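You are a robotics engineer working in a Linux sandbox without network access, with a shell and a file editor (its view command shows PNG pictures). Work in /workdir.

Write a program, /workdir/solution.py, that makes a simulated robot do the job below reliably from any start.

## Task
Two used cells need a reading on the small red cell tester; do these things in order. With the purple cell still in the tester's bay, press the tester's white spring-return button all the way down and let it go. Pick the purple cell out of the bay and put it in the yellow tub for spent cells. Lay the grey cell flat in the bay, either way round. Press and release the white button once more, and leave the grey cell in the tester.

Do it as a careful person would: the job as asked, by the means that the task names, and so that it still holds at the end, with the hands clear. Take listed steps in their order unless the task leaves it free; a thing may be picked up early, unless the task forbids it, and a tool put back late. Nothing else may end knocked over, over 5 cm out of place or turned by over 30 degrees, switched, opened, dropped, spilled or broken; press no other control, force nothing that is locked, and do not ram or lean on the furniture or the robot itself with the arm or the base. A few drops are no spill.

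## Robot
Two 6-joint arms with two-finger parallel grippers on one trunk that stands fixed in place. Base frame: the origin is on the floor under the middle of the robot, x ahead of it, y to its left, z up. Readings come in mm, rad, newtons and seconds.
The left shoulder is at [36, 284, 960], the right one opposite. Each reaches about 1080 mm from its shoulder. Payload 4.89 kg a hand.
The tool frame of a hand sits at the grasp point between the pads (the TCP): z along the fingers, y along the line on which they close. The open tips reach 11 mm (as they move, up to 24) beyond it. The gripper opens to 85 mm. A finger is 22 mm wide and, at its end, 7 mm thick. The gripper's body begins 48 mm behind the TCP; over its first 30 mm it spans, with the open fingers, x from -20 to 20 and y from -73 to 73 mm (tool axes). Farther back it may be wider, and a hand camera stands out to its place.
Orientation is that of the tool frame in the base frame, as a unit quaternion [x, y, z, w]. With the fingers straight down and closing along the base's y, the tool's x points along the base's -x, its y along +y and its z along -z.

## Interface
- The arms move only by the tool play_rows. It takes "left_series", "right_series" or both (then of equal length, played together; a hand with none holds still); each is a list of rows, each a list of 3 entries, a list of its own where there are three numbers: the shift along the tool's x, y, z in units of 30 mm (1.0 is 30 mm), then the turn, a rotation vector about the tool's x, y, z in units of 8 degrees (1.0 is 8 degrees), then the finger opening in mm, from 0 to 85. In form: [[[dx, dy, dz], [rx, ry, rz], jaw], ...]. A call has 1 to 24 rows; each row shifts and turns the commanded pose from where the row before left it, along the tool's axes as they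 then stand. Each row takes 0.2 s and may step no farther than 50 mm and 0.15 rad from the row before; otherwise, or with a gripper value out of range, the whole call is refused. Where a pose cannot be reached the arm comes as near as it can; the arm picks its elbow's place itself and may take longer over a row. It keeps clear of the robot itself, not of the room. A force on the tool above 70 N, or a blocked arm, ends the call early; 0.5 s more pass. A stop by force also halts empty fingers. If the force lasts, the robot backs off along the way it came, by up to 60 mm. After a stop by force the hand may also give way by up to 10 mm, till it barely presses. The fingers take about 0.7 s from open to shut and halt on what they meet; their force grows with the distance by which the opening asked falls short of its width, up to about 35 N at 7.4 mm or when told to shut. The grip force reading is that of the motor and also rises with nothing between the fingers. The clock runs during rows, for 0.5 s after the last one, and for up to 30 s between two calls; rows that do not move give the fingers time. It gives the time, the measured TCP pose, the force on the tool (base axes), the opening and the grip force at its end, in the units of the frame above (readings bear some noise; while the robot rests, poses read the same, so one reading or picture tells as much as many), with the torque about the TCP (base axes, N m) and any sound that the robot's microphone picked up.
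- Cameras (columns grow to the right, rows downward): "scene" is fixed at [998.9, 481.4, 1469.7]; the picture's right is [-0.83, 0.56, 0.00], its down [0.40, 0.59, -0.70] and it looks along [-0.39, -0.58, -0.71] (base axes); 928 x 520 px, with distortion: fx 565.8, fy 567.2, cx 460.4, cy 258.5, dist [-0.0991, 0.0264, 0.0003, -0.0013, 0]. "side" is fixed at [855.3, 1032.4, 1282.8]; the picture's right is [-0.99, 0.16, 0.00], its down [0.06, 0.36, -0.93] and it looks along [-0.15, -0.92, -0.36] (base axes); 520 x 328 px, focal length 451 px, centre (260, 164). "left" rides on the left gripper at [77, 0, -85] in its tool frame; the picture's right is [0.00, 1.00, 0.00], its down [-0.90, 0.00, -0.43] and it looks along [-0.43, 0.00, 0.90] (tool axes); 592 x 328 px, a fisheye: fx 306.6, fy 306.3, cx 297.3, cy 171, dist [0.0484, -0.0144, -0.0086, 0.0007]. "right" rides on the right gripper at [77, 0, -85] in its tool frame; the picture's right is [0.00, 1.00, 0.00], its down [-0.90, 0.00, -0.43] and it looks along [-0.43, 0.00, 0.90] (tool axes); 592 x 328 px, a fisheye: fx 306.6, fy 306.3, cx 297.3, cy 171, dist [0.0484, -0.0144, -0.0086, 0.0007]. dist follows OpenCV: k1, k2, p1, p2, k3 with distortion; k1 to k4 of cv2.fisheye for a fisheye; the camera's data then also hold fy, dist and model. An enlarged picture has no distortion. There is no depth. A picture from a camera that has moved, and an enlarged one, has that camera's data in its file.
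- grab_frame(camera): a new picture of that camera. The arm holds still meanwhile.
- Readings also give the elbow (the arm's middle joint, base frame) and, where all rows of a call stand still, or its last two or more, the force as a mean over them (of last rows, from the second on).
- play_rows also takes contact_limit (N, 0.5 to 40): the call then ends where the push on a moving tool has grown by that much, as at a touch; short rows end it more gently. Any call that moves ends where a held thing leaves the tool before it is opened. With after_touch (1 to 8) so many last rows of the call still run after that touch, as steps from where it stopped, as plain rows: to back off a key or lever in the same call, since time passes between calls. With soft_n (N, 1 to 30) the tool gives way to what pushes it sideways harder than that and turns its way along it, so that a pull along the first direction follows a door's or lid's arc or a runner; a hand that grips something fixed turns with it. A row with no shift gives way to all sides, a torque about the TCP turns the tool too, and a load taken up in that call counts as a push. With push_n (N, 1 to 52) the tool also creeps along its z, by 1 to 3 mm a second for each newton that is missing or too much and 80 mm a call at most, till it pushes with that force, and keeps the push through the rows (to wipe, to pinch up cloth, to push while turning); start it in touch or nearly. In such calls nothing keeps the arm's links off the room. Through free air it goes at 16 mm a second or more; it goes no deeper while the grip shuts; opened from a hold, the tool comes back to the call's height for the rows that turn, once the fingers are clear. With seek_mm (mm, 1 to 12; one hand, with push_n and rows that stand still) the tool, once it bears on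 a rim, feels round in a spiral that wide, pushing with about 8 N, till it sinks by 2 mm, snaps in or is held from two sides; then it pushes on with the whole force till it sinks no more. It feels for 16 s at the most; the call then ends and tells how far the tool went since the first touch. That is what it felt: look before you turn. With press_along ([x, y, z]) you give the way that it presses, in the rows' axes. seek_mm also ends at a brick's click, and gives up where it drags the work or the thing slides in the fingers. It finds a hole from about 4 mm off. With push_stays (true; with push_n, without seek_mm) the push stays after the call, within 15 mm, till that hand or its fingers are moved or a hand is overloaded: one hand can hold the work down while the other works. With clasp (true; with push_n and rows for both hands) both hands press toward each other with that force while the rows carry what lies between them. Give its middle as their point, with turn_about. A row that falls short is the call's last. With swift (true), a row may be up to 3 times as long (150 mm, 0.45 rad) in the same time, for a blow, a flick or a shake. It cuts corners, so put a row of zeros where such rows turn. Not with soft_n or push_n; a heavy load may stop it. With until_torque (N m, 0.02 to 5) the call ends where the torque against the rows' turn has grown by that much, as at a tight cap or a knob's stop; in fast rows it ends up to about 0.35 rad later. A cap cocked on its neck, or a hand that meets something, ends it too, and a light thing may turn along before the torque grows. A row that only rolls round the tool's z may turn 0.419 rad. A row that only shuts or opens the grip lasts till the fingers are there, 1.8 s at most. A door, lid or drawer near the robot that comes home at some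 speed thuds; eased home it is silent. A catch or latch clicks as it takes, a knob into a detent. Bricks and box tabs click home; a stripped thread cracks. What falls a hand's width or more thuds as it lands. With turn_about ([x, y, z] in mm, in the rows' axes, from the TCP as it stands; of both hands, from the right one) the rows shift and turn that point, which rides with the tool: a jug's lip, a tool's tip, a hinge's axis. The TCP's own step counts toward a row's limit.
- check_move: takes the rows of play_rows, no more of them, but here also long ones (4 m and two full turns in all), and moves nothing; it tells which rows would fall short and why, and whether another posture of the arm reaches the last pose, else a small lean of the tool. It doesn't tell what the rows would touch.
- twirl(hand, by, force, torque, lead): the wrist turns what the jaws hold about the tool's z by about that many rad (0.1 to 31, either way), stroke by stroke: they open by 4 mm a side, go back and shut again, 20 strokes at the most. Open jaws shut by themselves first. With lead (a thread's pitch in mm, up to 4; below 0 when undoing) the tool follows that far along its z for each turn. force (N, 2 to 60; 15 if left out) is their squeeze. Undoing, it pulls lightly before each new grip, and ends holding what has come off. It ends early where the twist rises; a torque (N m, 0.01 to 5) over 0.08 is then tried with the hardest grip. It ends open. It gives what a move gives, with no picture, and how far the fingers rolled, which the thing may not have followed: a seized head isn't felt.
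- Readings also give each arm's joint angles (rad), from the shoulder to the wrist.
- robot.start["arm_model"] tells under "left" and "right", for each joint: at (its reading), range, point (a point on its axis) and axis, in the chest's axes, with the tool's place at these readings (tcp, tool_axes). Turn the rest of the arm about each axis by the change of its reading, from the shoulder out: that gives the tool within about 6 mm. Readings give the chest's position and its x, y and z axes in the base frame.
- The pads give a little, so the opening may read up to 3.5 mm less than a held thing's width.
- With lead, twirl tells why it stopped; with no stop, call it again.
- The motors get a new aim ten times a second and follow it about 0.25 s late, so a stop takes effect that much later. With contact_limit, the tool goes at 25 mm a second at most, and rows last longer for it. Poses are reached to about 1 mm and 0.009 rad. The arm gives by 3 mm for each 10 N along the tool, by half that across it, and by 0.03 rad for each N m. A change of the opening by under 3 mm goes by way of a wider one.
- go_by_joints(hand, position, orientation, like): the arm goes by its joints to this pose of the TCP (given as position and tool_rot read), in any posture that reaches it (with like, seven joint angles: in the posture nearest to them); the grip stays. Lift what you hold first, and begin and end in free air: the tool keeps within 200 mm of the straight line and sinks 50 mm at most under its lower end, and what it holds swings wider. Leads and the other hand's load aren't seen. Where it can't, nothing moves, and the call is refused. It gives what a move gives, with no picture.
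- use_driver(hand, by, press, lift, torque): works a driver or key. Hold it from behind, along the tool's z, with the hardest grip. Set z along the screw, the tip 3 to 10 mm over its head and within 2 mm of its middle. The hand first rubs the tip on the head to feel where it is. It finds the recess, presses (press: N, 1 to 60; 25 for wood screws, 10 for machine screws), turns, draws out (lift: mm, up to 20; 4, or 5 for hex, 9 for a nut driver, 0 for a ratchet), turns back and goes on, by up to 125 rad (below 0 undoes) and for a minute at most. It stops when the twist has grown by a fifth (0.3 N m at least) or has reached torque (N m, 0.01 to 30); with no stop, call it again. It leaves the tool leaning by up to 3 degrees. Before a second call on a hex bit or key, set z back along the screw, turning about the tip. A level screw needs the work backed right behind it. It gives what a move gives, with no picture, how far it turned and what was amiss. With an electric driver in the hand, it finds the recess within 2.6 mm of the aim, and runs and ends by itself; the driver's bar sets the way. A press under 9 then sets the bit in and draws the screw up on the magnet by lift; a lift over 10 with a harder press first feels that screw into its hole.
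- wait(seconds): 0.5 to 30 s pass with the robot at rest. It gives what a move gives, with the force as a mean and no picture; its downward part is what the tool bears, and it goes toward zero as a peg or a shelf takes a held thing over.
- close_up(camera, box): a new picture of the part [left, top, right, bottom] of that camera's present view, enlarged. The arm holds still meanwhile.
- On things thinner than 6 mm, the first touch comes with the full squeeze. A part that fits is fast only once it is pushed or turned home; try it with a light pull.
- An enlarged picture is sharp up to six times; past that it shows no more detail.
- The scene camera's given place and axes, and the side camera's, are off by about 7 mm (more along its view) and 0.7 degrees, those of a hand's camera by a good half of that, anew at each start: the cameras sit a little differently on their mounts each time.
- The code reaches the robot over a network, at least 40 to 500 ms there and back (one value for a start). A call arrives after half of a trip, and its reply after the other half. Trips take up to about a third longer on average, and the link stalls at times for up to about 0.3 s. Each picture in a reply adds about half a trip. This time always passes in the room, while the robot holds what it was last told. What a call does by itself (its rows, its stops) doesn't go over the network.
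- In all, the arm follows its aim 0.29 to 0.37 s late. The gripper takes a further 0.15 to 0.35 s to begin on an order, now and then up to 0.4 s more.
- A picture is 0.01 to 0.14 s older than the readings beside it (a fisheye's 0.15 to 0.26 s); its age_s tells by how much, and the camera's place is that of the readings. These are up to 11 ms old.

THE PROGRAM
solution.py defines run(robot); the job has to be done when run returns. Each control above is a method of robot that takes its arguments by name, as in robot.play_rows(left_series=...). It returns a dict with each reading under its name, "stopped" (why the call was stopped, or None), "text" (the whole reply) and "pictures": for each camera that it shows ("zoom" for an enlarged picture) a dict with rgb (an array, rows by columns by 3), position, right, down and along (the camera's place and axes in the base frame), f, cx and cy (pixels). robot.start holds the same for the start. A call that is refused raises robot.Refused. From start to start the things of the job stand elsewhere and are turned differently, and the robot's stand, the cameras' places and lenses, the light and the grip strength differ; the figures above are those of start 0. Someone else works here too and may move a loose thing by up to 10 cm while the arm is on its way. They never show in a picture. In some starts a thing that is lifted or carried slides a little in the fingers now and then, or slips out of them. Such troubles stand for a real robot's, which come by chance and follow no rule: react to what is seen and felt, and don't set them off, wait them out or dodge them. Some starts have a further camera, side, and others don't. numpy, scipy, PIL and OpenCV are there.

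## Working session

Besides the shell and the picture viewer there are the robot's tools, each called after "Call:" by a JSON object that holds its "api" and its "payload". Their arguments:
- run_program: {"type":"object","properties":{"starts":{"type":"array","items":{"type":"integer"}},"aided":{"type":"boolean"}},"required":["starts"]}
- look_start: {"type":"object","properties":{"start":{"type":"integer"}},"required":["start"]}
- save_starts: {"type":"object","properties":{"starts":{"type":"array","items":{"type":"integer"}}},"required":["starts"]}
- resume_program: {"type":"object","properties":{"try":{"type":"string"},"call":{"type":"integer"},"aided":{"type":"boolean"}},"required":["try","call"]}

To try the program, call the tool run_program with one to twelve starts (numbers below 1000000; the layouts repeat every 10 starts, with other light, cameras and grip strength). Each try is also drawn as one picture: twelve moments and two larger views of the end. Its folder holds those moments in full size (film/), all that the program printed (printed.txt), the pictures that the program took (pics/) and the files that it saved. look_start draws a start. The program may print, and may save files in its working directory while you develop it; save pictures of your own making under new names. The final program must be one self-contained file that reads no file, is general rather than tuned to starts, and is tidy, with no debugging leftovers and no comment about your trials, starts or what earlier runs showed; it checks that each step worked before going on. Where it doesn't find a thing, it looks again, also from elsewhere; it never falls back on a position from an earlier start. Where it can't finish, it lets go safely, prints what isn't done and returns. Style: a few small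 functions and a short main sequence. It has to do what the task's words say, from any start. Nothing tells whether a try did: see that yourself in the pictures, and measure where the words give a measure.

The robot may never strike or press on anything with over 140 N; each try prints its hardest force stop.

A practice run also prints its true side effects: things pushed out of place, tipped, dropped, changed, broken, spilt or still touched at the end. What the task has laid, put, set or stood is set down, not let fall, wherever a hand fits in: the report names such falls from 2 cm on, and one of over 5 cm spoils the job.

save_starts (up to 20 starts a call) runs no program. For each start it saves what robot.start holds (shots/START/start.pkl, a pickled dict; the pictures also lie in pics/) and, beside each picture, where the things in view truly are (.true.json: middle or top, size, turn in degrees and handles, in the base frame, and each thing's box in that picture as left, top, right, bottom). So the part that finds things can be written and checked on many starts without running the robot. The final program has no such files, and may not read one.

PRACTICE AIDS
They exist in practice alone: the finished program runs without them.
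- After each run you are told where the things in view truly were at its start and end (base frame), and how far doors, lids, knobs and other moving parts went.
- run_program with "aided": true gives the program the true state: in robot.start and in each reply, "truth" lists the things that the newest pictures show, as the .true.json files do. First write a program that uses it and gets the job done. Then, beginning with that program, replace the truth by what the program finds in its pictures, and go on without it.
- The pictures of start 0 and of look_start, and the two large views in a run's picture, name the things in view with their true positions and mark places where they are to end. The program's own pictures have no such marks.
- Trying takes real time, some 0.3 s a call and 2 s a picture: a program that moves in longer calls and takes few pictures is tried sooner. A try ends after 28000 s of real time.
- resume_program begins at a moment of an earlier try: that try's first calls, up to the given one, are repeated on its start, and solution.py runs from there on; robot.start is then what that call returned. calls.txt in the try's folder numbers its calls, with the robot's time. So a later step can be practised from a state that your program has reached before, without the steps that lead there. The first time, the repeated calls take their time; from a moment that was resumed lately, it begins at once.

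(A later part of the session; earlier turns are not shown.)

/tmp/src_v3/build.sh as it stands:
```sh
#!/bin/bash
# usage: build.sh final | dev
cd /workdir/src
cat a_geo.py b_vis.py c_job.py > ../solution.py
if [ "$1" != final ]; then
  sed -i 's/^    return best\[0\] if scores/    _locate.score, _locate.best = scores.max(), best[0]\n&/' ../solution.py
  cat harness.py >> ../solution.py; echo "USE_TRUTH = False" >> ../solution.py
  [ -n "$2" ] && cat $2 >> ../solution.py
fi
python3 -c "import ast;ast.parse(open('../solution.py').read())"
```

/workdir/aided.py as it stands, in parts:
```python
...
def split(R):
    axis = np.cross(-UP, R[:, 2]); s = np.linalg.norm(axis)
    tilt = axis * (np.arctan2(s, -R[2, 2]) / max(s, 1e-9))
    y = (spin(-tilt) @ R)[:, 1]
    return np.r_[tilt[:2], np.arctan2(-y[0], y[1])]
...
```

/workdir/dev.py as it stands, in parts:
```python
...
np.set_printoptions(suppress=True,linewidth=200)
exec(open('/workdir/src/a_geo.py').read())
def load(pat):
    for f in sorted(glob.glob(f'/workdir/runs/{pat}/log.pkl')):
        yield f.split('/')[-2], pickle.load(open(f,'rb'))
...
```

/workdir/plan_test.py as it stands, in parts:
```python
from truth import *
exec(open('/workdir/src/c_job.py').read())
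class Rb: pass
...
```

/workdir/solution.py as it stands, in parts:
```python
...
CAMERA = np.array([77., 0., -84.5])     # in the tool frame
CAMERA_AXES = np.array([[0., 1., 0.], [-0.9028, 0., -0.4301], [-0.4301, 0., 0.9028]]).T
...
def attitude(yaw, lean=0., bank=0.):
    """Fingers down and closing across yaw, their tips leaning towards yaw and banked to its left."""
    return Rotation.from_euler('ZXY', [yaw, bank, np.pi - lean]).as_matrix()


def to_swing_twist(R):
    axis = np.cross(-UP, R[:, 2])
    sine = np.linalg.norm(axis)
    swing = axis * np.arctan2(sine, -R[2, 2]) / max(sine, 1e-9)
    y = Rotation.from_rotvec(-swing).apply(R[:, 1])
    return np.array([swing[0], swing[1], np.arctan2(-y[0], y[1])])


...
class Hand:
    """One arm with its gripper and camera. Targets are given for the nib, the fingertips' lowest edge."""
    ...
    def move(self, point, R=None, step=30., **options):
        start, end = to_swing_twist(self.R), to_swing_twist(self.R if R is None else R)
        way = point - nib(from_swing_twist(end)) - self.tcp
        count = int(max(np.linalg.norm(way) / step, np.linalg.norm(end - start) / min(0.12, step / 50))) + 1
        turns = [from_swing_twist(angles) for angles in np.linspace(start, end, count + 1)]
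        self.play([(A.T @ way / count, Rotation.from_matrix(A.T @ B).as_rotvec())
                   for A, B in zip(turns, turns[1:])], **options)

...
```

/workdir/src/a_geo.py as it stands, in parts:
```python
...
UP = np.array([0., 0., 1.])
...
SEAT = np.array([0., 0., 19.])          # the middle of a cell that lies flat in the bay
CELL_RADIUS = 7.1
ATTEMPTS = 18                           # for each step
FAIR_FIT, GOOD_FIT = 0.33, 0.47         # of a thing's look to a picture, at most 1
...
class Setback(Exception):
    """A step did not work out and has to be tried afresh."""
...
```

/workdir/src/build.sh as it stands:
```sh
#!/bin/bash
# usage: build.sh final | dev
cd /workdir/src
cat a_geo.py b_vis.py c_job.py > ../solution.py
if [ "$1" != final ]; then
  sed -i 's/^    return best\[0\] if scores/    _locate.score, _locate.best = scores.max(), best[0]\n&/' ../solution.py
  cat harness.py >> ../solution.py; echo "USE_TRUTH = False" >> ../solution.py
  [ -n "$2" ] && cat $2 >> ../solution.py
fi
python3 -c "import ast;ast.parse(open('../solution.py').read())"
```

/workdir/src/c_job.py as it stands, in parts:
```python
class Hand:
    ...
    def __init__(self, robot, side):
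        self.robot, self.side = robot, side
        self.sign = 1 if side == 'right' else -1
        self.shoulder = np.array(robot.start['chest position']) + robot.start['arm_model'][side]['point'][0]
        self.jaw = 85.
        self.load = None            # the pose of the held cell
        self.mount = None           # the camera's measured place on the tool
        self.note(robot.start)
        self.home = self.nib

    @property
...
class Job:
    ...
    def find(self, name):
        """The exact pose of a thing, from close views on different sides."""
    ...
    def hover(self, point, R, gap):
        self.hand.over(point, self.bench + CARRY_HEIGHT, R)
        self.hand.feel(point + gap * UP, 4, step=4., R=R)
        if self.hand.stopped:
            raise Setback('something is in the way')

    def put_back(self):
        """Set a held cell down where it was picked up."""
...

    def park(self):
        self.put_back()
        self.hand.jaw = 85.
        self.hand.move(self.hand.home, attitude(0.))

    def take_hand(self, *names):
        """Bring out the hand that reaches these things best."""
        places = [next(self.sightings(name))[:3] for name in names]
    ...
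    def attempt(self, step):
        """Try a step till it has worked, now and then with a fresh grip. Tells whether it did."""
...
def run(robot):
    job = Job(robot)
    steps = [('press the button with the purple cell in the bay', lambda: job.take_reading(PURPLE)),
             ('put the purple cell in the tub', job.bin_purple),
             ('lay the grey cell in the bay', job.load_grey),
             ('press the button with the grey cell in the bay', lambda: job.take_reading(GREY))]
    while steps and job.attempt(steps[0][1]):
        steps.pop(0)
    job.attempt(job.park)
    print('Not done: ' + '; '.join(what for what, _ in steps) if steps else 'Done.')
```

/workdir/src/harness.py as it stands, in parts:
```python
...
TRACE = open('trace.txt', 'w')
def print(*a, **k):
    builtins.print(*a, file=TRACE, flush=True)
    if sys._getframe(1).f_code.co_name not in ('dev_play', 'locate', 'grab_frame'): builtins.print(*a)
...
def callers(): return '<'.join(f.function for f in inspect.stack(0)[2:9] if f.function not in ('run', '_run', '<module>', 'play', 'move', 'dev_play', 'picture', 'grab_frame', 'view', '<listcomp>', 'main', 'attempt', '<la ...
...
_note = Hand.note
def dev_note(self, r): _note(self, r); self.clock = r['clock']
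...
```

```bash
cd /workdir; python3 - <<'E'
import json,glob,numpy as np,cv2,pickle
from solution import *
def hand(d):
    F=np.array([d['right'],d['down'],d['along']]).T
    R=F@CAMERA_AXES.T; tcp=np.array(d['position'])-R@CAMERA
    return tcp.round(0)
for s in range(100,112):
    print(s,*[hand(json.load(open(f'runs/024_start{s}/pics/000_{h}.json'))) for h in ('left','right')])
P=[]
for f in sorted(glob.glob('shots/*/start.pkl')):
    d=pickle.load(open(f,'rb')); P.append(d['left_position']+d['right_position'])
if P: P=np.array(P); print(len(P),P.min(0),P.max(0))
E
cat src/harness.py; cat exp_resume.py; ls
```

```text
100 [ 523.  205. 1038.] [ 645. -394. 1048.]
101 [ 601.  244. 1081.] [ 577. -343. 1037.]
102 [ 618.  256. 1050.] [ 574. -363. 1056.]
103 [ 682.  354. 1051.] [ 536. -164. 1086.]
104 [ 658.  263. 1064.] [ 602. -250. 1060.]
105 [ 529.  187. 1113.] [ 678. -374. 1034.]
106 [ 613.  343. 1044.] [ 608. -175. 1021.]
107 [ 556.  276. 1073.] [ 623. -208. 1045.]
108 [ 633.  309. 1112.] [ 617. -241. 1045.]
109 [ 592.  231. 1065.] [ 518. -294. 1094.]
110 [ 609.  163. 1066.] [ 594. -310. 1067.]
111 [ 576.  248. 1085.] [ 520. -318. 1079.]
40 [ 497.4  136.6 1012.6  500.6 -441.8 1015.7] [ 675.2  330.2 1117.3  686.  -139.7 1121.2]


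# ======================= development harness =======================
import pickle, sys, inspect
np.set_printoptions(suppress=True, linewidth=200)
LOG, TRUTH = [], {}
import builtins
TRACE = open('trace.txt', 'w')
def print(*a, **k):
    builtins.print(*a, file=TRACE, flush=True)
    if sys._getframe(1).f_code.co_name not in ('dev_play', 'locate', 'grab_frame'): builtins.print(*a)
NAMES = {'cell tester bay': TESTER, 'used purple alkaline cell': PURPLE, 'used grey alkaline cell': GREY, 'spent cell tub': TUB}
def true_poses(things):
    out = {}
    for t in things or []:
        n = NAMES.get(t['name'])
        if n in (TESTER, TUB) and 'top' in t:
            out[n] = np.array([*t['top'][:2], t['top'][2] - (12 if n == TESTER else 2), wrap(np.radians(t['yaw'] + (90 if n == TESTER else 0))), 0.])
        elif n in (PURPLE, GREY):
            out[n] = np.array([*t['centre'], np.radians(t['yaw']), np.radians(t['tilt'])])
    return out
def fmt(p): return 'None' if p is None else '[%.1f %.1f %.1f %.0f %.0f]' % (*p[:3], *np.degrees(p[3:]))
def callers(): return '<'.join(f.function for f in inspect.stack(0)[2:9] if f.function not in ('run', '_run', '<module>', 'play', 'move', 'dev_play', 'picture', 'grab_frame', 'view', '<listcomp>', 'main', 'attempt', '<lambda>', 'drop_play', 'feel', 'search', '<dictcomp>', '_run_code', '_run_module_as_main'))
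class Spy:
    def __init__(self, robot): self._r = robot; self.start = robot.start; self.Refused = robot.Refused
    def __getattr__(self, k): return getattr(self._r, k)
    def grab_frame(self, camera):
        r = self._r.grab_frame(camera=camera)
        d = r['pictures'][camera]; d['truth'] = true_poses(r.get('truth')); d['tag'] = callers(); d['n'] = len(LOG); d['camera'] = camera
        d['hands'] = {h.side: dict(tcp=h.tcp, R=h.R, opening=h.opening, holding=h.holding, mount=None if h.mount is None else h.mount - CAMERA) for h in HANDS}
        LOG.append(d)
        for n, p in d['truth'].items():
            if n in TRUTH and (np.abs(TRUTH[n][:3] - p[:3]).max() > 1.5 or abs(TRUTH[n][4] - p[4]) > 0.03): print('      truth:', n, fmt(p), 'pic', d['n'])
            TRUTH[n] = p
        return r
HANDS = []
_init, _play, _run = Hand.__init__, Hand.play, run
def dev_init(self, *a): _init(self, *a); HANDS.append(self)
def dev_play(self, steps, **o):
    try: _play(self, steps, **o)
    finally: print(f"{self.clock:6.1f} {self.side[0]} {callers():34s}", self.nib.round(1), 'F', self.force.round(1), 'w', self.opening, (self.stopped or '')[:150 if not o else 18], self.heard.replace('None', ''))
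_note = Hand.note
def dev_note(self, r): _note(self, r); self.clock = r['clock']
Hand.__init__, Hand.play, Hand.note = dev_init, dev_play, dev_note
_locate = locate
CALLS = []
def locate(name, pictures, guess, spread, *a, **k):
    for p in pictures:
        if 'n' not in p.data: p.data.update(truth=true_poses(START.get('truth')), tag='start', n=len(LOG), camera='scene'); LOG.append(p.data)
    t = pictures[-1].data['truth'].get(name)
    if USE_TRUTH:
        pose = t if pictures[-1].data['camera'] != 'scene' else None
        if t is not None and np.any(np.abs(t[:2] - guess[:2]) > np.array(spread[:2]) + 1): pose = None
    else:
        pose = _locate(name, pictures, guess, spread, *a, **k)
    CALLS.append(dict(name=name, pics=[p.data['n'] for p in pictures], cams=[(p.position.copy(), p.frame) for p in pictures], guess=np.array(guess), spread=spread, pose=None if pose is None else pose.copy(), score=_locate.score, best=_locate.best.copy(), truth=t, tag=callers()))
    print(f"    locate {name} {[p.data['n'] for p in pictures]} {callers()}", fmt(pose), 'truth', fmt(t), '%.2f' % _locate.score)
    return pose
def run(robot):
    global START; START = robot.start
    try: _run(Spy(robot))
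    finally:
        pickle.dump(dict(pics=LOG, calls=CALLS), open('log.pkl', 'wb'))
_share = Picture.share
def dev_share(self, points, colour):
    r = _share(self, points, colour)
    if colour is PLUM: builtins.print('    plum', self.data['n'], r.round(3), file=TRACE)
    return r
Picture.share = dev_share
_jinit, _reading = Job.__init__, Job.take_reading
def res_init(self, robot):
    global START
    s0 = pickle.load(open('/workdir/shots/0/start.pkl', 'rb')) if False else None
    r = robot._r.grab_frame(camera='scene'); w = robot._r.wait(seconds=0.5)
    st = {**w, **{k: v for k, v in robot.start.items() if k in ('arm_model', 'chest position')}, 'pictures': r['pictures'], 'truth': r.get('truth')}
    st.setdefault('arm_model', {'left': {'point': [[60, 420, 0]]}, 'right': {'point': [[60, -420, 0]]}}); st.setdefault('chest position', [0, 0, 960.])
    robot.start = START = st
    _jinit(self, robot)
    self.hand = min(self.hands, key=lambda h: h.nib[2]); self.hand.home = np.array([560., -280 * self.hand.sign, 1020]); self.skip = True
def res_reading(self, name):
    if name != PURPLE: _reading(self, name)
Job.__init__, Job.take_reading = res_init, res_reading
X.pkl
absent.pkl
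absent.py
aided.py
calls.py
dev.py
dump.py
exp0.py
exp_drop.py
exp_far.py
exp_mix.py
exp_profile.py
exp_resume.py
exp_tight.py
final_v1.py
kin.py
lib0.py
m1.py
m2.py
m3.py
pics
plan_test.py
reach.py
redo.pkl
redo.py
replay.pkl
replay.py
runs
sheet.py
sheet2.py
shots
show.py
solution.py
src
start0
stats.py
tr.sh
truth.py
```

```bash
cd /workdir; cat > exp_block.py <<'E'

def run(robot):
    w = robot.wait(seconds=0.5)
    robot.start = {**w, 'arm_model': {'left': {'point': [[36, 284, 0]]}, 'right': {'point': [[36, -284, 0]]}}, 'chest position': [0, 0, 960.]}
    L, R = Hand(robot, 'left'), Hand(robot, 'right')
    orig = robot.play_rows
    class P:
        def __getattr__(s, k): return getattr(robot, k)
        def play_rows(s, **k):
            r = orig(**k); print({a: b for a, b in r.items() if a not in ('pictures', 'text') and 'joint' not in a and 'force' not in a and 'torque' not in a}); print(r['text'][:500]); return r
    L.robot = R.robot = P()
    print(R.nib, L.nib)
    R.move(np.array([755.8, 178.7, 838.]), attitude(0., 0.1, 0.09))
    print('right', R.nib, np.degrees(to_swing_twist(R.R)))
    L.move(np.array([500., 450., 1030.]), attitude(0.))
    print('left', L.nib)
    R.move(np.array([755.8, 178.7, 838.]), attitude(0., 0.1, 0.09))
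    print('right', R.nib, np.degrees(to_swing_twist(R.R)))
E
cat final_v1.py exp_block.py > solution.py
```

```text
(no output)
```

Call:
{"api": "resume_program", "payload": {"try": "024_start110", "call": 22, "aided": true}}

```text
start 110: the program ran to its end; ended at 84 s after 4 calls; force stops 0; side effects: none; picture: runs/025_start110/film.png
truly, at the start (base frame, mm): cell tester test button middle [863.0, -67.0, 773.0], slid to -0.0 (shut 0.0, open 2.0); used purple alkaline cell middle [912.0, -50.0, 776.0], turned -90.0 degrees; spent cell tub top [784.0, 186.0, 752.0], turned 108.0 degrees; used grey alkaline cell middle [832.0, -333.0, 757.0], turned 126.0 degrees; cell tester bay top [912.0, -50.0, 762.0], turned -90.0 degrees; spent cell tub middle [784.0, 186.0, 775.0], turned 108.0 degrees; spent alkaline cell middle [793.0, 189.0, 759.0], turned 108.0 degrees; spent alkaline cell middle [808.0, 194.0, 759.0], turned 108.0 degrees
truly, at the end (base frame, mm): cell tester test button middle [863.0, -67.0, 773.0], slid to -0.0 (shut 0.0, open 2.0); used purple alkaline cell middle [912.0, -50.0, 776.0], turned -90.0 degrees; spent cell tub top [784.0, 186.0, 752.0], turned 108.0 degrees; used grey alkaline cell middle [832.0, -333.0, 757.0], turned 126.0 degrees; cell tester bay top [912.0, -50.0, 762.0], turned -90.0 degrees; spent cell tub middle [784.0, 186.0, 775.0], turned 108.0 degrees; spent alkaline cell middle [793.0, 189.0, 759.0], turned 108.0 degrees; spent alkaline cell middle [808.0, 194.0, 759.0], turned 108.0 degrees; contact leaf middle [888.0, -50.0, 770.0], slid to -0.0 (shut 0.0, open 3.0); cell tester middle [900.0, -50.0, 763.0], turned -90.0 degrees; fan rig switch middle [1049.0, 80.0, 779.0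], slid to 0.0 (shut 0.0, open 8.0); speed knob middle [1045.0, -6.0, 782.0], turned to 0.0 degrees (shut 0.0, open 270.0); fan rig middle [1070.0, 40.0, 783.0], turned -90.0 degrees; fan rig shaft middle [1088.0, 26.0, 821.0], turned to 0.0 degrees (shut 0.0, open 360.0); fresh alkaline cell middle [1108.0, 260.0, 761.0], turned -90.0 degrees; fresh alkaline cell middle [1125.0, 260.0, 761.0], turned -90.0 degrees
truly, parts that move: cell tester test button slides from 0 (shut) to 2 (open) mm: -0 at the start, -0 to 2.2 on the way, -0 at the end; speed knob turns from 0 (shut) to 270 (open) degrees: 0 at the start, 0 to 0 on the way, 0 at the end; fan rig shaft turns from 0 (shut) to 360 (open) degrees: 0 at the start, 0 to 0 on the way, 0 at the end; fan rig switch slides from 0 (shut) to 8 (open) mm: 0 at the start, 0 to 0 on the way, 0 at the end; contact leaf slides from 0 (shut) to 3 (open) mm: -0 at the start, -0 to -0 on the way, -0 at the end
 757.0], 'size': [50.0, 14.0, 14.0], 'yaw': 126.0, 'tilt': 0, 'foot_top_z': [750.0, 764.0]}, {'name': 'cell tester bay', 'top': [912.0, -50.0, 762.0], 'size': [16.0, 52.0], 'yaw': -90.0}, {'name': 'spent cell tub', 'centre': [784.0, 186.0, 775.0], 'size': [74.0, 74.0, 50.0], 'yaw': 108.0, 'tilt': 0, 'foot_top_z': [750.0, 800.0]}, {'name': 'spent alkaline cell', 'centre': [793.0, 189.0, 759.0], 'size': [50.0, 14.0, 14.0], 'yaw': 108.0, 'tilt': 0, 'foot_top_z': [752.0, 766.0]}, {'name': 'spent alkaline cell', 'centre': [808.0, 194.0, 759.0], 'size': [50.0, 14.0, 14.0], 'yaw': 108.0, 'tilt': 0, 'foot_top_z': [752.0, 766.0]}, {'name': 'contact leaf', 'centre': [888.0, -50.0, 770.0], 'moves': 'slides', 'axis': [-1.0, 0.0, 0.0], 'now': -0.0, 'shut_open': [0.0, 3.0]}, {'name': 'cell tester', 'centre': [900.0, -50.0, 763.0], 'size':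 [56.0, 112.0, 26.0], 'yaw': -90.0, 'tilt': 0, 'foot_top_z': [750.0, 775.0]}, {'name': 'fan rig switch', 'centre': [1049.0, 80.0, 779.0], 'handles': [[1049.0, 80.0, 779.0]], 'moves': 'slides', 'axis': [0.0, -1.0, 0.0], 'now': 0.0, 'shut_open': [0.0, 8.0]}, {'name': 'speed knob', 'centre': [1045.0, -6.0, 782.0], 'handles': [[1045.0, -6.0, 784.0]], 'moves': 'turns', 'axis': [0.0, 0.0, -1.0], 'pivot': [1045.0, -6.0, 774.0], 'now': 0.0, 'shut_open': [0.0, 270.0]}, {'name': 'fan rig', 'centre': [1070.0, 40.0, 783.0], 'size': [130.0, 96.0, 67.0], 'yaw': -90.0, 'tilt': 0, 'foot_top_z': [750.0, 817.0]}, {'name': 'fan rig shaft', 'centre': [1088.0, 26.0, 821.0], 'moves': 'turns', 'axis': [0.0, 0.0, 1.0], 'pivot': [1088.0, 26.0, 824.0], 'now': 0.0, 'shut_open': [0.0, 360.0]}, {'name': 'fresh alkaline cell', 'centre': [1108.0, 260.0, 761.0], 'size': [50.0, 14.0, 14.0], 'yaw': -90.0, 'tilt': 0, 'foot_top_z': [754.0, 768.0]}, {'name': 'fresh alkaline cell', 'centre': [1125.0, 260.0, 761.0], 'size': [50.0, 14.0, 14.0], 'yaw': -90.0, 'tilt': 0, 'foot_top_z': [754.0, 768.0]}]}
clock: 83.6
left_position: [499.1, 447.6, 1054.5]
left_tool_rot: [0.0, 1.0, 0.0, 0.0]
left_contact_force: [0.3, 0.7, 0.0]
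left_mean force: [0.03, 0.06, -0.08]
left_wrist_torque: [0.01, -0.02, -0.02]
left_opening: 85.3
left_gripper_force: 0.2
left_joint angles: [-0.372, -0.152, 0.0, 1.937, 1.785, 1.571, -0.374]
left_elbow: [1.8, 386.7, 1381.2]
right_position: [764.7, 176.3, 863.8]
right_tool_rot: [0.001, 0.998, 0.046, 0.049]
right_contact_force: [-0.7, -0.7, -0.4]
right_mean force: [0.17, -0.05, 
right [756.12066361 178.58992426 838.74423751] [ 5.26817813 -5.62303546 -0.11482116]
```

```bash
cd /workdir; python3 - <<'E'
import re
for l in open('runs/025_start110/printed.txt'):
    if l.startswith('{'):
        l=l[:l.find("'truth'")]
        print(l[:900])
    elif re.match(r'(right |left |\[|clock|[A-Z])',l): print(l[:300].rstrip())
E
```

```text
[783.46942927 127.92479785 838.26510734] [ 608.5  162.6 1042.9]
{'stopped': None, 'clock': 76.8, 'left_position': [608.5, 162.5, 1067.1], 'left_tool_rot': [0.0, 1.0, 0.0, 0.0], 'left_opening': 85.3, 'left_elbow': [158.1, 390.3, 1372.8], 'right_position': [770.6, 149.4, 861.0], 'right_tool_rot': [-0.551, 0.827, 0.011, 0.106], 'right_opening': 85.3, 'right_elbow': [378.6, -229.4, 1168.9], 'right hand out of reach, approached as far as the arm can': 'row 8 (row 8: the arm would meet the other arm; short by 3.0 mm and 0.122 rad)', 'chest position': [-0.1, 0.1, 960.0], 'chest axes': [[1.0, 0.0, 0.0], [0.0, 1.0, 0.0], [0.0, 0.0, 1.0]], 
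clock: 76.8
right [770.48802077 142.66040203 835.28608782] [ 7.80312903 -9.43281235 67.34815304]
{'stopped': None, 'clock': 80.3, 'left_position': [499.1, 447.5, 1054.5], 'left_tool_rot': [0.0, 1.0, 0.0, 0.0], 'left_opening': 85.3, 'left_elbow': [1.8, 386.7, 1381.2], 'right_position': [770.6, 149.4, 860.9], 'right_tool_rot': [-0.552, 0.827, 0.01, 0.105], 'right_opening': 85.3, 'right_elbow': [378.6, -229.4, 1168.9], 'chest position': [-0.1, 0.1, 960.0], 'chest axes': [[1.0, 0.0, 0.0], [0.0, 1.0, 0.0], [0.0, 0.0, 1.0]], 
clock: 80.3
left [ 499.1  447.5 1030.3]
{'stopped': None, 'clock': 83.6, 'left_position': [499.1, 447.6, 1054.5], 'left_tool_rot': [0.0, 1.0, 0.0, 0.0], 'left_opening': 85.3, 'left_elbow': [1.8, 386.7, 1381.2], 'right_position': [764.7, 176.3, 863.8], 'right_tool_rot': [0.001, 0.998, 0.046, 0.049], 'right_opening': 85.3, 'right_elbow': [388.5, -209.7, 1128.6], 'chest position': [-0.1, 0.1, 960.0], 'chest axes': [[1.0, 0.0, 0.0], [0.0, 1.0, 0.0], [0.0, 0.0, 1.0]], 
clock: 83.6
right [756.12066361 178.58992426 838.74423751] [ 5.26817813 -5.62303546 -0.11482116]
```

```bash
cd /workdir; python3 - <<'E'
p='src/c_job.py'
s=open(p).read()
def rep(a,b):
    global s
    assert s.count(a)==1,a
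    s=s.replace(a,b)
rep("        self.home = self.nib\n","")
rep('''        if self.hand.stopped:
            raise Setback('something is in the way')
''','''        if self.hand.stopped or np.linalg.norm(point + gap * UP - self.hand.nib) > 5:
            raise Setback('something is in the way')
''')
rep('''    def park(self):
        self.put_back()
        self.hand.jaw = 85.
        self.hand.move(self.hand.home, attitude(0.))
''','''    def park(self):
        """Set down what is held and draw both hands aside, clear of the bench and of each other."""
        self.put_back()
        for hand in self.hands:
            hand.jaw = 85.
            hand.move(hand.shoulder + REST * [1, -hand.sign, 1], attitude(0.))
''')
rep('''    while steps and job.attempt(steps[0][1]):
''','''    job.attempt(job.park)
    while steps and job.attempt(steps[0][1]):
''')
open(p,'w').write(s)
p='src/a_geo.py'
s=open(p).read()
rep("CELL_RADIUS = 7.1\n","REST = np.array([460., 155., 70.])      # an idle hand's place: ahead of its shoulder, outward and up\nCELL_RADIUS = 7.1\n")
open(p,'w').write(s)
p='src/harness.py'
s=open(p).read()
rep("def dev_note(self, r): _note(self, r); self.clock = r['clock']","""def dev_note(self, r):
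    for k in r:
        if 'out of reach' in k: builtins.print('    SHORT', callers(), r[k], file=TRACE)
    self.clock = r['clock']; _note(self, r)""")
open(p,'w').write(s)
E
python3 - <<'E'
import pickle
for i in (0,5,17):
    d=pickle.load(open(f'/workdir/shots/{i}/start.pkl','rb')); print(d['chest position'], d['arm_model']['left']['point'][0], d['arm_model']['right']['point'][0])
E
grep -n "home" src/*.py; src/build.sh dev
```

```text
[0.1, 0.1, 960.1] [60.0, 420.0, 0.0] [60.0, -420.0, 0.0]
[-0.0, 0.1, 960.1] [60.0, 420.0, 0.0] [60.0, -420.0, 0.0]
[-0.1, 0.0, 959.9] [60.0, 420.0, 0.0] [60.0, -420.0, 0.0]
src/c_job.py:380:        """Set the cell's near end into the bay, then slide it home and let go."""
src/c_job.py:387:        self.slide_home(heading(tester[3]))
src/c_job.py:391:    def slide_home(self, along):
```

```bash
cd /workdir; python3 - <<'E'
import re
p='src/c_job.py'
s=open(p).read()
s=s.replace("hand.shoulder + REST * [1, -hand.sign, 1]","hand.shoulder + REST")
open(p,'w').write(s)
p='src/a_geo.py'
s=open(p).read()
s=re.sub(r"REST = .*\n","REST = np.array([440., 0., 70.])        # an idle hand's place, from its shoulder\n",s)
open(p,'w').write(s)
E
src/build.sh dev; grep -n REST solution.py; python3 - <<'E'
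import pickle,glob
# saved starts whose hands stand farthest in and ahead
L=[]
for f in glob.glob('/workdir/shots/*/start.pkl'):
    d=pickle.load(open(f,'rb')); L.append((f.split('/')[-2],d['left_position'],d['right_position']))
for k in (1,2):
    print(sorted(L,key=lambda l:abs(l[k][1])-0.5*l[k][0])[:6])
E
```

```text
21:REST = np.array([440., 0., 70.])        # an idle hand's place, from its shoulder
501:            hand.move(hand.shoulder + REST, attitude(0.))
[('11', [613.5, 159.5, 1055.4], [576.2, -358.5, 1098.7]), ('12', [543.7, 136.6, 1060.8], [659.5, -441.8, 1022.7]), ('10', [674.5, 207.4, 1037.3], [560.6, -282.1, 1104.7]), ('30', [541.5, 145.3, 1109.6], [619.8, -303.5, 1027.0]), ('29', [536.8, 161.8, 1032.6], [515.4, -220.4, 1016.3]), ('22', [535.1, 167.0, 1071.5], [616.4, -297.4, 1017.2])]
[('16', [594.3, 297.2, 1106.0], [542.9, -139.7, 1025.3]), ('37', [553.8, 218.0, 1117.3], [541.3, -144.3, 1070.7]), ('7', [601.3, 254.2, 1079.3], [614.9, -196.3, 1068.2]), ('8', [537.3, 262.3, 1060.9], [535.3, -166.1, 1049.5]), ('9', [497.4, 258.6, 1100.8], [592.3, -198.5, 1030.5]), ('38', [633.5, 245.3, 1037.6], [533.2, -172.7, 1066.8])]
```

Call:
{"api": "run_program", "payload": {"starts": [110,10,11,12,13,14,15,16,17,18,19], "aided": true}}

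```text
start 110: the program ran to its end; ended at 528 s after 190 calls; force stops 0; side effects: none; picture: runs/026_start110/film.png
truly, at the start (base frame, mm): cell tester test button middle [863.0, -67.0, 773.0], slid to -0.0 (shut 0.0, open 2.0); used purple alkaline cell middle [912.0, -50.0, 776.0], turned -90.0 degrees; spent cell tub top [784.0, 186.0, 752.0], turned 108.0 degrees; used grey alkaline cell middle [832.0, -333.0, 757.0], turned 126.0 degrees; cell tester bay top [912.0, -50.0, 762.0], turned -90.0 degrees; spent cell tub middle [784.0, 186.0, 775.0], turned 108.0 degrees; spent alkaline cell middle [793.0, 189.0, 759.0], turned 108.0 degrees; spent alkaline cell middle [808.0, 194.0, 759.0], turned 108.0 degrees
truly, at the end (base frame, mm): cell tester test button middle [861.0, -67.0, 773.0], slid to -0.0 (shut 0.0, open 2.0); used purple alkaline cell middle [775.0, 184.0, 767.0], turned -161.0 degrees; spent cell tub top [784.0, 186.0, 752.0], turned 108.0 degrees; used grey alkaline cell middle [910.0, -50.0, 769.0], turned -180.0 degrees; cell tester bay top [910.0, -50.0, 762.0], turned -90.0 degrees
truly, parts that move: cell tester test button slides from 0 (shut) to 2 (open) mm: -0 at the start, -0 to 2.2 on the way, -0 at the end; speed knob turns from 0 (shut) to 270 (open) degrees: 0 at the start, 0 to 0 on the way, 0 at the end; fan rig shaft turns from 0 (shut) to 360 (open) degrees: 0 at the start, 0 to 0 on the way, 0 at the end; fan rig switch slides from 0 (shut) to 8 (open) mm: 0 at the start, 0 to 0 on the way, 0 at the end; contact leaf slides from 0 (shut) to 3 (open) mm: -0 at the start, -0 to 2 on the way, 0.9 at the end; remote six key slides from 0 (shut) to 0 (open) mm: -0 at the start,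 -0 to -0 on the way, -0 at the end; dimmer knob turns from 0 (shut) to 270 (open) degrees: 0 at the start, 0 to 0 on the way, 0 at the end; remote ok key slides from 0 (shut) to 0 (open) mm: -0 at the start, -0 to -0 on the way, -0 at the end
Setback: the grey cell had to be moved before it could be gripped
Setback: the grey cell is no longer where it was
Done.

start 10: the program ran to its end; ended at 360 s after 123 calls; force stops 0; side effects: none; picture: runs/026_start10/film.png
truly, at the start (base frame, mm): cell tester test button middle [863.0, -67.0, 773.0], slid to -0.0 (shut 0.0, open 2.0); used purple alkaline cell middle [912.0, -50.0, 776.0], turned -90.0 degrees; spent cell tub top [784.0, 186.0, 752.0], turned 108.0 degrees; used grey alkaline cell middle [832.0, -333.0, 757.0], turned 126.0 degrees; cell tester bay top [912.0, -50.0, 762.0], turned -90.0 degrees; spent cell tub middle [784.0, 186.0, 775.0], turned 108.0 degrees; spent alkaline cell middle [793.0, 189.0, 759.0], turned 108.0 degrees; spent alkaline cell middle [808.0, 194.0, 759.0], turned 108.0 degrees; cell tester middle [900.0, -50.0, 763.0], turned -90.0 degrees
truly, at the end (base frame, mm): cell tester test button middle [862.0, -67.0, 773.0], slid to -0.0 (shut 0.0, open 2.0); used purple alkaline cell middle [775.0, 185.0, 767.0], turned -162.0 degrees; spent cell tub top [784.0, 186.0, 752.0], turned 108.0 degrees; used grey alkaline cell middle [911.0, -50.0, 769.0], turned 180.0 degrees; cell tester bay top [911.0, -50.0, 762.0], turned -90.0 degrees
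truly, parts that move: cell tester test button slides from 0 (shut) to 2 (open) mm: -0 at the start, -0 to 2.2 on the way, -0 at the end; speed knob turns from 0 (shut) to 270 (open) degrees: 0 at the start, 0 to 0 on the way, 0 at the end; fan rig shaft turns from 0 (shut) to 360 (open) degrees: 0 at the start, 0 to 0 on the way, 0 at the end; fan rig switch slides from 0 (shut) to 8 (open) mm: 0 at the start, 0 to 0 on the way, 0 at the end; contact leaf slides from 0 (shut) to 3 (open) mm: -0 at the start, -0 to 2 on the way, 0.9 at the end; remote nine key slides from 0 (shut) to 0 (open) mm: -0 at the start, -0 to -0 on the way, -0 at the end; remote six key slides from 0 (shut) to 0 (open) mm: -0 at the start, -0 to -0 on the way, -0 at the end; parts scale tare button slides from 0 (shut) to 2 (open) mm: -0 at the start, -0 to -0 on the way, -0 at the end
Done.

start 11: the program ran to its end; ended at 427 s after 147 calls; force stops 0; side effects: none; picture: runs/026_start11/film.png
truly, at the start (base frame, mm): used purple alkaline cell middle [912.0, -50.0, 776.0], turned -90.0 degrees; spent cell tub top [922.0, 250.0, 752.0], turned -95.0 degrees; used grey alkaline cell middle [926.0, -378.0, 757.0], turned -30.0 degrees; cell tester bay top [912.0, -50.0, 762.0], turned -90.0 degrees; spent alkaline cell middle [897.0, 252.0, 759.0], turned -95.0 degrees; spent cell tub middle [922.0, 250.0, 775.0], turned -95.0 degrees; spent alkaline cell middle [913.0, 251.0, 759.0], turned -95.0 degrees
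truly, at the end (base frame, mm): used purple alkaline cell middle [927.0, 248.0, 768.0], turned -5.0 degrees; spent cell tub top [922.0, 250.0, 752.0], turned -95.0 degrees; used grey alkaline cell middle [911.0, -50.0, 769.0], turned -180.0 degrees; cell tester bay top [910.0, -50.0, 762.0], turned -90.0 degrees
truly, parts that move: speed knob turns from 0 (shut) to 270 (open) degrees: 0 at the start, 0 to 0 on the way, 0 at the end; fan rig shaft turns from 0 (shut) to 360 (open) degrees: 0 at the start, 0 to 0 on the way, 0 at the end; fan rig switch slides from 0 (shut) to 8 (open) mm: 0 at the start, 0 to 0 on the way, 0 at the end; dimmer knob turns from 0 (shut) to 270 (open) degrees: 0 at the start, 0 to 0 on the way, 0 at the end; cell tester test button slides from 0 (shut) to 2 (open) mm: -0 at the start, -0 to 2.4 on the way, -0 at the end; contact leaf slides from 0 (shut) to 3 (open) mm: -0 at the start, -0 to 2 on the way, 0.9 at the end; remote right key slides from 0 (shut) to 0 (open) mm: -0 at the start, -0 to -0 on the way, -0 at the end; remote up key slides from 0 (shut) to 0 (open) mm: -0 at the start, -0 to -0 on the way, -0 at the end
Setback: the cell slipped out of the fingers
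Done.

start 12: the program ran to its end; ended at 377 s after 122 calls; force stops 0; side effects: none; picture: runs/026_start12/film.png
truly, at the start (base frame, mm): cell tester test button middle [863.0, -67.0, 773.0], slid to -0.0 (shut 0.0, open 2.0); used purple alkaline cell middle [912.0, -50.0, 776.0], turned -90.0 degrees; spent cell tub top [779.0, -67.0, 752.0], turned -167.0 degrees; used grey alkaline cell middle [917.0, -236.0, 757.0], turned 111.0 degrees; cell tester bay top [912.0, -50.0, 762.0], turned -90.0 degrees; spent alkaline cell middle [774.0, -43.0, 759.0], turned -167.0 degrees; spent cell tub middle [779.0, -67.0, 775.0], turned -167.0 degrees; spent alkaline cell middle [777.0, -58.0, 759.0], turned -167.0 degrees
truly, at the end (base frame, mm): cell tester test button middle [861.0, -67.0, 773.0], slid to -0.0 (shut 0.0, open 2.0); used purple alkaline cell middle [786.0, -92.0, 759.0], turned -167.0 degrees; spent cell tub top [779.0, -67.0, 752.0], turned -167.0 degrees; used grey alkaline cell middle [911.0, -50.0, 769.0], turned 180.0 degrees; cell tester bay top [910.0, -50.0, 762.0], turned -90.0 degrees
truly, parts that move: cell tester test button slides from 0 (shut) to 2 (open) mm: -0 at the start, -0 to 2.2 on the way, -0 at the end; speed knob turns from 0 (shut) to 270 (open) degrees: 0 at the start, 0 to 0 on the way, 0 at the end; fan rig shaft turns from 0 (shut) to 360 (open) degrees: 0 at the start, 0 to 0 on the way, 0 at the end; fan rig switch slides from 0 (shut) to 8 (open) mm: 0 at the start, 0 to 0 on the way, 0 at the end; contact leaf slides from 0 (shut) to 3 (open) mm: -0 at the start, -0 to 2 on the way, 0.9 at the end; parts scale tare button slides from 0 (shut) to 2 (open) mm: -0 at the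 start, -0 to -0 on the way, -0 at the end; dimmer knob turns from 0 (shut) to 270 (open) degrees: 0 at the start, 0 to 0 on the way, 0 at the end
Done.

start 13: the program ran to its end; ended at 361 s after 122 calls; force stops 0; side effects: none; picture: runs/026_start13/film.png
truly, at the start (base frame, mm): cell tester test button middle [913.0, -17.0, 773.0], slid to -0.0 (shut 0.0, open 2.0); used purple alkaline cell middle [962.0, 0.0, 776.0], turned -90.0 degrees; spent cell tub top [805.0, 203.0, 752.0], turned -103.0 degrees; used grey alkaline cell middle [829.0, -83.0, 757.0], turned -21.0 degrees; cell tester bay top [962.0, 0.0, 762.0], turned -90.0 degrees; spent alkaline cell middle [781.0, 208.0, 759.0], turned -103.0 degrees; spent cell tub middle [805.0, 203.0, 775.0], turned -103.0 degrees; spent alkaline cell middle [796.0, 205.0, 759.0], turned -103.0 degrees
truly, at the end (base frame, mm): cell tester test button middle [912.0, -17.0, 773.0], slid to -0.0 (shut 0.0, open 2.0); used purple alkaline cell middle [811.0, 201.0, 768.0], turned -13.0 degrees; spent cell tub top [805.0, 203.0, 752.0], turned -103.0 degrees; used grey alkaline cell middle [961.0, 0.0, 769.0], turned 0.0 degrees; cell tester bay top [961.0, 0.0, 762.0], turned -90.0 degrees
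truly, parts that move: cell tester test button slides from 0 (shut) to 2 (open) mm: -0 at the start, -0 to 2.3 on the way, -0 at the end; speed knob turns from 0 (shut) to 270 (open) degrees: 0 at the start, 0 to 0 on the way, 0 at the end; fan rig switch slides from 0 (shut) to 8 (open) mm: 0 at the start, 0 to 0 on the way, 0 at the end; fan rig shaft turns from 0 (shut) to 360 (open) degrees: 0 at the start, 0 to 0 on the way, 0 at the end; contact leaf slides from 0 (shut) to 3 (open) mm: -0 at the start, -0 to 2 on the way, 0.9 at the end; dimmer knob turns from 0 (shut) to 270 (open) degrees: 0 at the start, 0 to 0 on the way, 0 at the end
Done.

start 14: the program ran to its end; ended at 428 s after 141 calls; force stops 0; side effects: none; picture: runs/026_start14/film.png
truly, at the start (base frame, mm): used purple alkaline cell middle [962.0, 0.0, 776.0], turned -90.0 degrees; spent cell tub top [904.0, 363.0, 752.0], turned 129.0 degrees; used grey alkaline cell middle [1009.0, -180.0, 757.0], turned 28.0 degrees; cell tester bay top [962.0, 0.0, 762.0], turned -90.0 degrees; spent cell tub middle [904.0, 363.0, 775.0], turned 129.0 degrees; spent alkaline cell middle [911.0, 368.0, 759.0], turned 129.0 degrees; spent alkaline cell middle [924.0, 379.0, 759.0], turned 129.0 degrees
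truly, at the end (base frame, mm): used purple alkaline cell middle [896.0, 358.0, 767.0], turned 37.0 degrees; spent cell tub top [904.0, 363.0, 752.0], turned 129.0 degrees; used grey alkaline cell middle [959.0, 0.0, 769.0], turned 0.0 degrees; cell tester bay top [959.0, 0.0, 762.0], turned -90.0 degrees
truly, parts that move: speed knob turns from 0 (shut) to 270 (open) degrees: 0 at the start, 0 to 0 on the way, 0 at the end; fan rig switch slides from 0 (shut) to 8 (open) mm: 0 at the start, 0 to 0 on the way, 0 at the end; dimmer knob turns from 0 (shut) to 270 (open) degrees: 0 at the start, 0 to 0 on the way, 0 at the end; test button slides from 0 (shut) to 2 (open) mm: -0 at the start, -0 to -0 on the way, -0 at the end; trainer switch slides from 0 (shut) to 8 (open) mm: 0 at the start, 0 to 0 on the way, 0 at the end; cell tester test button slides from 0 (shut) to 2 (open) mm: -0 at the start, -0 to 2.2 on the way, -0 at the end; fan rig shaft turns from 0 (shut) to 360 (open) degrees: 0 at the start, 0 to 0 on the way, 0 at the end; contact leaf slides from 0 (shut) to 3 (open) mm: -0 at the start, -0 to 1.9 on the way, 0.9 at the end
Setback: the grey cell is no longer where it was
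Done.

start 15: the program ran to its end; ended at 350 s after 123 calls; force stops 0; side effects: none; picture: runs/026_start15/film.png
truly, at the start (base frame, mm): cell tester test button middle [913.0, -17.0, 773.0], slid to -0.0 (shut 0.0, open 2.0); used purple alkaline cell middle [962.0, 0.0, 776.0], turned -90.0 degrees; spent cell tub top [797.0, 115.0, 752.0], turned -113.0 degrees; used grey alkaline cell middle [996.0, -306.0, 757.0], turned -29.0 degrees; cell tester bay top [962.0, 0.0, 762.0], turned -90.0 degrees; spent alkaline cell middle [774.0, 125.0, 759.0], turned -113.0 degrees; spent cell tub middle [797.0, 115.0, 775.0], turned -113.0 degrees; spent alkaline cell middle [789.0, 118.0, 759.0], turned -113.0 degrees
truly, at the end (base frame, mm): cell tester test button middle [910.0, -17.0, 773.0], slid to -0.0 (shut 0.0, open 2.0); used purple alkaline cell middle [802.0, 111.0, 768.0], turned -23.0 degrees; spent cell tub top [797.0, 115.0, 752.0], turned -113.0 degrees; used grey alkaline cell middle [960.0, 0.0, 769.0], turned 0.0 degrees; cell tester bay top [959.0, 0.0, 762.0], turned -90.0 degrees
truly, parts that move: cell tester test button slides from 0 (shut) to 2 (open) mm: -0 at the start, -0 to 2.3 on the way, -0 at the end; speed knob turns from 0 (shut) to 270 (open) degrees: 0 at the start, 0 to 0 on the way, 0 at the end; fan rig switch slides from 0 (shut) to 8 (open) mm: 0 at the start, 0 to 0 on the way, 0 at the end; fan rig shaft turns from 0 (shut) to 360 (open) degrees: 0 at the start, 0 to 0 on the way, 0 at the end; contact leaf slides from 0 (shut) to 3 (open) mm: -0 at the start, -0 to 2 on the way, 0.9 at the end; top pedestal drawer slides from 0 (shut) to 455 (open) mm: 0 at the start, 0 to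 0 on the way, 0 at the end; parts scale tare button slides from 0 (shut) to 2 (open) mm: -0 at the start, -0 to -0 on the way, -0 at the end; dimmer knob turns from 0 (shut) to 270 (open) degrees: 0 at the start, 0 to 0 on the way, 0 at the end
Done.

start 16: the program ran to its end; ended at 373 s after 123 calls; force stops 0; side effects: none; picture: runs/026_start16/film.png
truly, at the start (base frame, mm): cell tester test button middle [863.0, 33.0, 773.0], slid to -0.0 (shut 0.0, open 2.0); used purple alkaline cell middle [912.0, 50.0, 776.0], turned -90.0 degrees; spent cell tub top [818.0, 426.0, 752.0], turned 34.0 degrees; used grey alkaline cell middle [769.0, -37.0, 757.0], turned 21.0 degrees; cell tester bay top [912.0, 50.0, 762.0], turned -90.0 degrees; spent cell tub middle [818.0, 426.0, 775.0], turned 34.0 degrees; spent alkaline cell middle [823.0, 418.0, 759.0], turned 34.0 degrees; spent alkaline cell middle [832.0, 405.0, 759.0], turned 34.0 degrees
truly, at the end (base frame, mm): cell tester test button middle [862.0, 33.0, 773.0], slid to -0.0 (shut 0.0, open 2.0); used purple alkaline cell middle [812.0, 440.0, 759.0], turned 34.0 degrees; spent cell tub top [818.0, 426.0, 752.0], turned 34.0 degrees; used grey alkaline cell middle [912.0, 50.0, 769.0], turned 0.0 degrees; cell tester bay top [911.0, 50.0, 762.0], turned -90.0 degrees; spent cell tub middle [818.0, 426.0, 775.0], turned 34.0 degrees; spent alkaline cell middle [824.0, 418.0, 759.0], turned 34.0 degrees; spent alkaline cell middle [832.0, 405.0, 759.0], turned 34.0 degrees
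truly, parts that move: cell tester test button slides from 0 (shut) to 2 (open) mm: -0 at the start, -0 to 2.3 on the way, -0 at the end; speed knob turns from 0 (shut) to 270 (open) degrees: 0 at the start, 0 to 0 on the way, 0 at the end; fan rig switch slides from 0 (shut) to 8 (open) mm: 0 at the start, 0 to 0 on the way, 0 at the end; fan rig shaft turns from 0 (shut) to 360 (open) degrees: 0 at the start, 0 to 0 on the way, 0 at the end; dimmer knob turns from 0 (shut) to 270 (open) degrees: 0 at the start, 0 to 0 on the way, 0 at the end; test button slides from 0 (shut) to 2 (open) mm: -0 at the start, -0 to -0 on the way, -0 at the end; contact leaf slides from 0 (shut) to 3 (open) mm: -0 at the start, -0 to 1.6 on the way, 0.9 at the end; top pedestal drawer slides from 0 (shut) to 455 (open) mm: 0 at the start, 0 to 0 on the way, 0 at the end
Done.

start 17: the program ran to its end; ended at 628 s after 213 calls; force stops 0; side effects: none; picture: runs/026_start17/film.png
truly, at the start (base frame, mm): cell tester test button middle [913.0, 33.0, 773.0], slid to -0.0 (shut 0.0, open 2.0); used purple alkaline cell middle [962.0, 50.0, 776.0], turned -90.0 degrees; spent cell tub top [918.0, 274.0, 752.0], turned -161.0 degrees; used grey alkaline cell middle [835.0, -155.0, 757.0], turned -74.0 degrees; cell tester bay top [962.0, 50.0, 762.0], turned -90.0 degrees
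truly, at the end (base frame, mm): cell tester test button middle [909.0, 32.0, 773.0], slid to -0.0 (shut 0.0, open 2.0); used purple alkaline cell middle [927.0, 262.0, 759.0], turned 19.0 degrees; spent cell tub top [918.0, 274.0, 752.0], turned -161.0 degrees; used grey alkaline cell middle [958.0, 50.0, 769.0], turned 0.0 degrees; cell tester bay top [958.0, 50.0, 762.0], turned -90.0 degrees
truly, parts that move: cell tester test button slides from 0 (shut) to 2 (open) mm: -0 at the start, -0 to 2.3 on the way, -0 at the end; speed knob turns from 0 (shut) to 270 (open) degrees: 0 at the start, 0 to 0 on the way, 0 at the end; fan rig shaft turns from 0 (shut) to 360 (open) degrees: 0 at the start, 0 to 0 on the way, 0 at the end; fan rig switch slides from 0 (shut) to 8 (open) mm: 0 at the start, 0 to 0 on the way, 0 at the end; contact leaf slides from 0 (shut) to 3 (open) mm: -0 at the start, -0 to 2 on the way, 0.9 at the end; remote right key slides from 0 (shut) to 0 (open) mm: -0 at the start, -0 to -0 on the way, -0 at the end; parts scale tare button slides from 0 (shut) to 2 (open) mm: -0 at the start, -0 to -0 on the way, -0 at the end; top pedestal drawer slides from 0 (shut) to 455 (open) mm: 0 at the start, 0 to 0 on the way, 0 at the end
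Setback: the cell slipped out of the fingers
Setback: the cell slipped out of the fingers
Setback: the grey cell is no longer where it was
Setback: the grey cell had to be moved before it could be gripped
Done.

start 18: the program ran to its end; ended at 446 s after 143 calls; force stops 0; side effects: none; picture: runs/026_start18/film.png
truly, at the start (base frame, mm): cell tester test button middle [913.0, -17.0, 773.0], slid to -0.0 (shut 0.0, open 2.0); used purple alkaline cell middle [962.0, 0.0, 776.0], turned -90.0 degrees; spent cell tub top [993.0, 367.0, 753.0], turned -61.0 degrees; used grey alkaline cell middle [832.0, -253.0, 757.0], turned 138.0 degrees; cell tester bay top [962.0, 0.0, 762.0], turned -90.0 degrees; spent alkaline cell middle [971.0, 355.0, 759.0], turned -61.0 degrees; spent alkaline cell middle [985.0, 362.0, 760.0], turned -61.0 degrees; spent cell tub middle [992.0, 366.0, 776.0], turned -61.0 degrees
truly, at the end (base frame, mm): used purple alkaline cell middle [998.0, 368.0, 770.0], turned 27.0 degrees; spent cell tub top [993.0, 367.0, 753.0], turned -61.0 degrees; used grey alkaline cell middle [961.0, 0.0, 769.0], turned -180.0 degrees; cell tester bay top [960.0, -1.0, 762.0], turned -90.0 degrees
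truly, parts that move: cell tester test button slides from 0 (shut) to 2 (open) mm: -0 at the start, -0 to 2.2 on the way, -0 at the end; speed knob turns from 0 (shut) to 270 (open) degrees: 0 at the start, 0 to 0 on the way, 0 at the end; fan rig switch slides from 0 (shut) to 8 (open) mm: 0 at the start, 0 to 0 on the way, 0 at the end; fan rig shaft turns from 0 (shut) to 360 (open) degrees: 0 at the start, 0 to 0 on the way, 0 at the end; test button slides from 0 (shut) to 2 (open) mm: -0 at the start, -0 to -0 on the way, -0 at the end; dimmer knob turns from 0 (shut) to 270 (open) degrees: 0 at the start, 0 to 0 on the way, 0 at the end; trainer switch slides from 0 (shut) to 8 (open) mm: 0 at the start, 0 to 0 on the way, 0 at the end; contact leaf slides from 0 (shut) to 3 (open) mm: -0 at the start, -0 to 2 on the way, 0.9 at the end
Setback: the grey cell is no longer where it was
Done.

start 19: the program ran to its end; ended at 384 s after 123 calls; force stops 0; side effects: none; picture: runs/026_start19/film.png
truly, at the start (base frame, mm): cell tester test button middle [863.0, -17.0, 773.0], slid to -0.0 (shut 0.0, open 2.0); used purple alkaline cell middle [912.0, 0.0, 776.0], turned -90.0 degrees; spent cell tub top [903.0, 230.0, 752.0], turned -3.0 degrees; used grey alkaline cell middle [982.0, -323.0, 757.0], turned -19.0 degrees; cell tester bay top [912.0, 0.0, 762.0], turned -90.0 degrees; contact leaf middle [887.0, 0.0, 770.0], slid to -0.0 (shut 0.0, open 3.0)
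truly, at the end (base frame, mm): cell tester test button middle [861.0, -17.0, 773.0], slid to -0.0 (shut 0.0, open 2.0); used purple alkaline cell middle [906.0, 242.0, 759.0], turned -2.0 degrees; spent cell tub top [903.0, 230.0, 752.0], turned -3.0 degrees; used grey alkaline cell middle [911.0, 0.0, 769.0], turned 0.0 degrees; cell tester bay top [911.0, 0.0, 762.0], turned -90.0 degrees
truly, parts that move: cell tester test button slides from 0 (shut) to 2 (open) mm: -0 at the start, -0 to 2.3 on the way, -0 at the end; contact leaf slides from 0 (shut) to 3 (open) mm: -0 at the start, -0 to 2 on the way, 0.9 at the end; speed knob turns from 0 (shut) to 270 (open) degrees: 0 at the start, 0 to 0 on the way, 0 at the end; fan rig shaft turns from 0 (shut) to 360 (open) degrees: 0 at the start, 0 to 0 on the way, 0 at the end; fan rig switch slides from 0 (shut) to 8 (open) mm: 0 at the start, 0 to 0 on the way, 0 at the end; remote right key slides from 0 (shut) to 0 (open) mm: -0 at the start, -0 to -0 on the way, -0 at the end; parts scale tare button slides from 0 (shut) to 2 (open) mm: -0 at the start, -0 to -0 on the way, -0 at the end; dimmer knob turns from 0 (shut) to 270 (open) degrees: 0 at the start, 0 to 0 on the way, 0 at the end
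Done.
```

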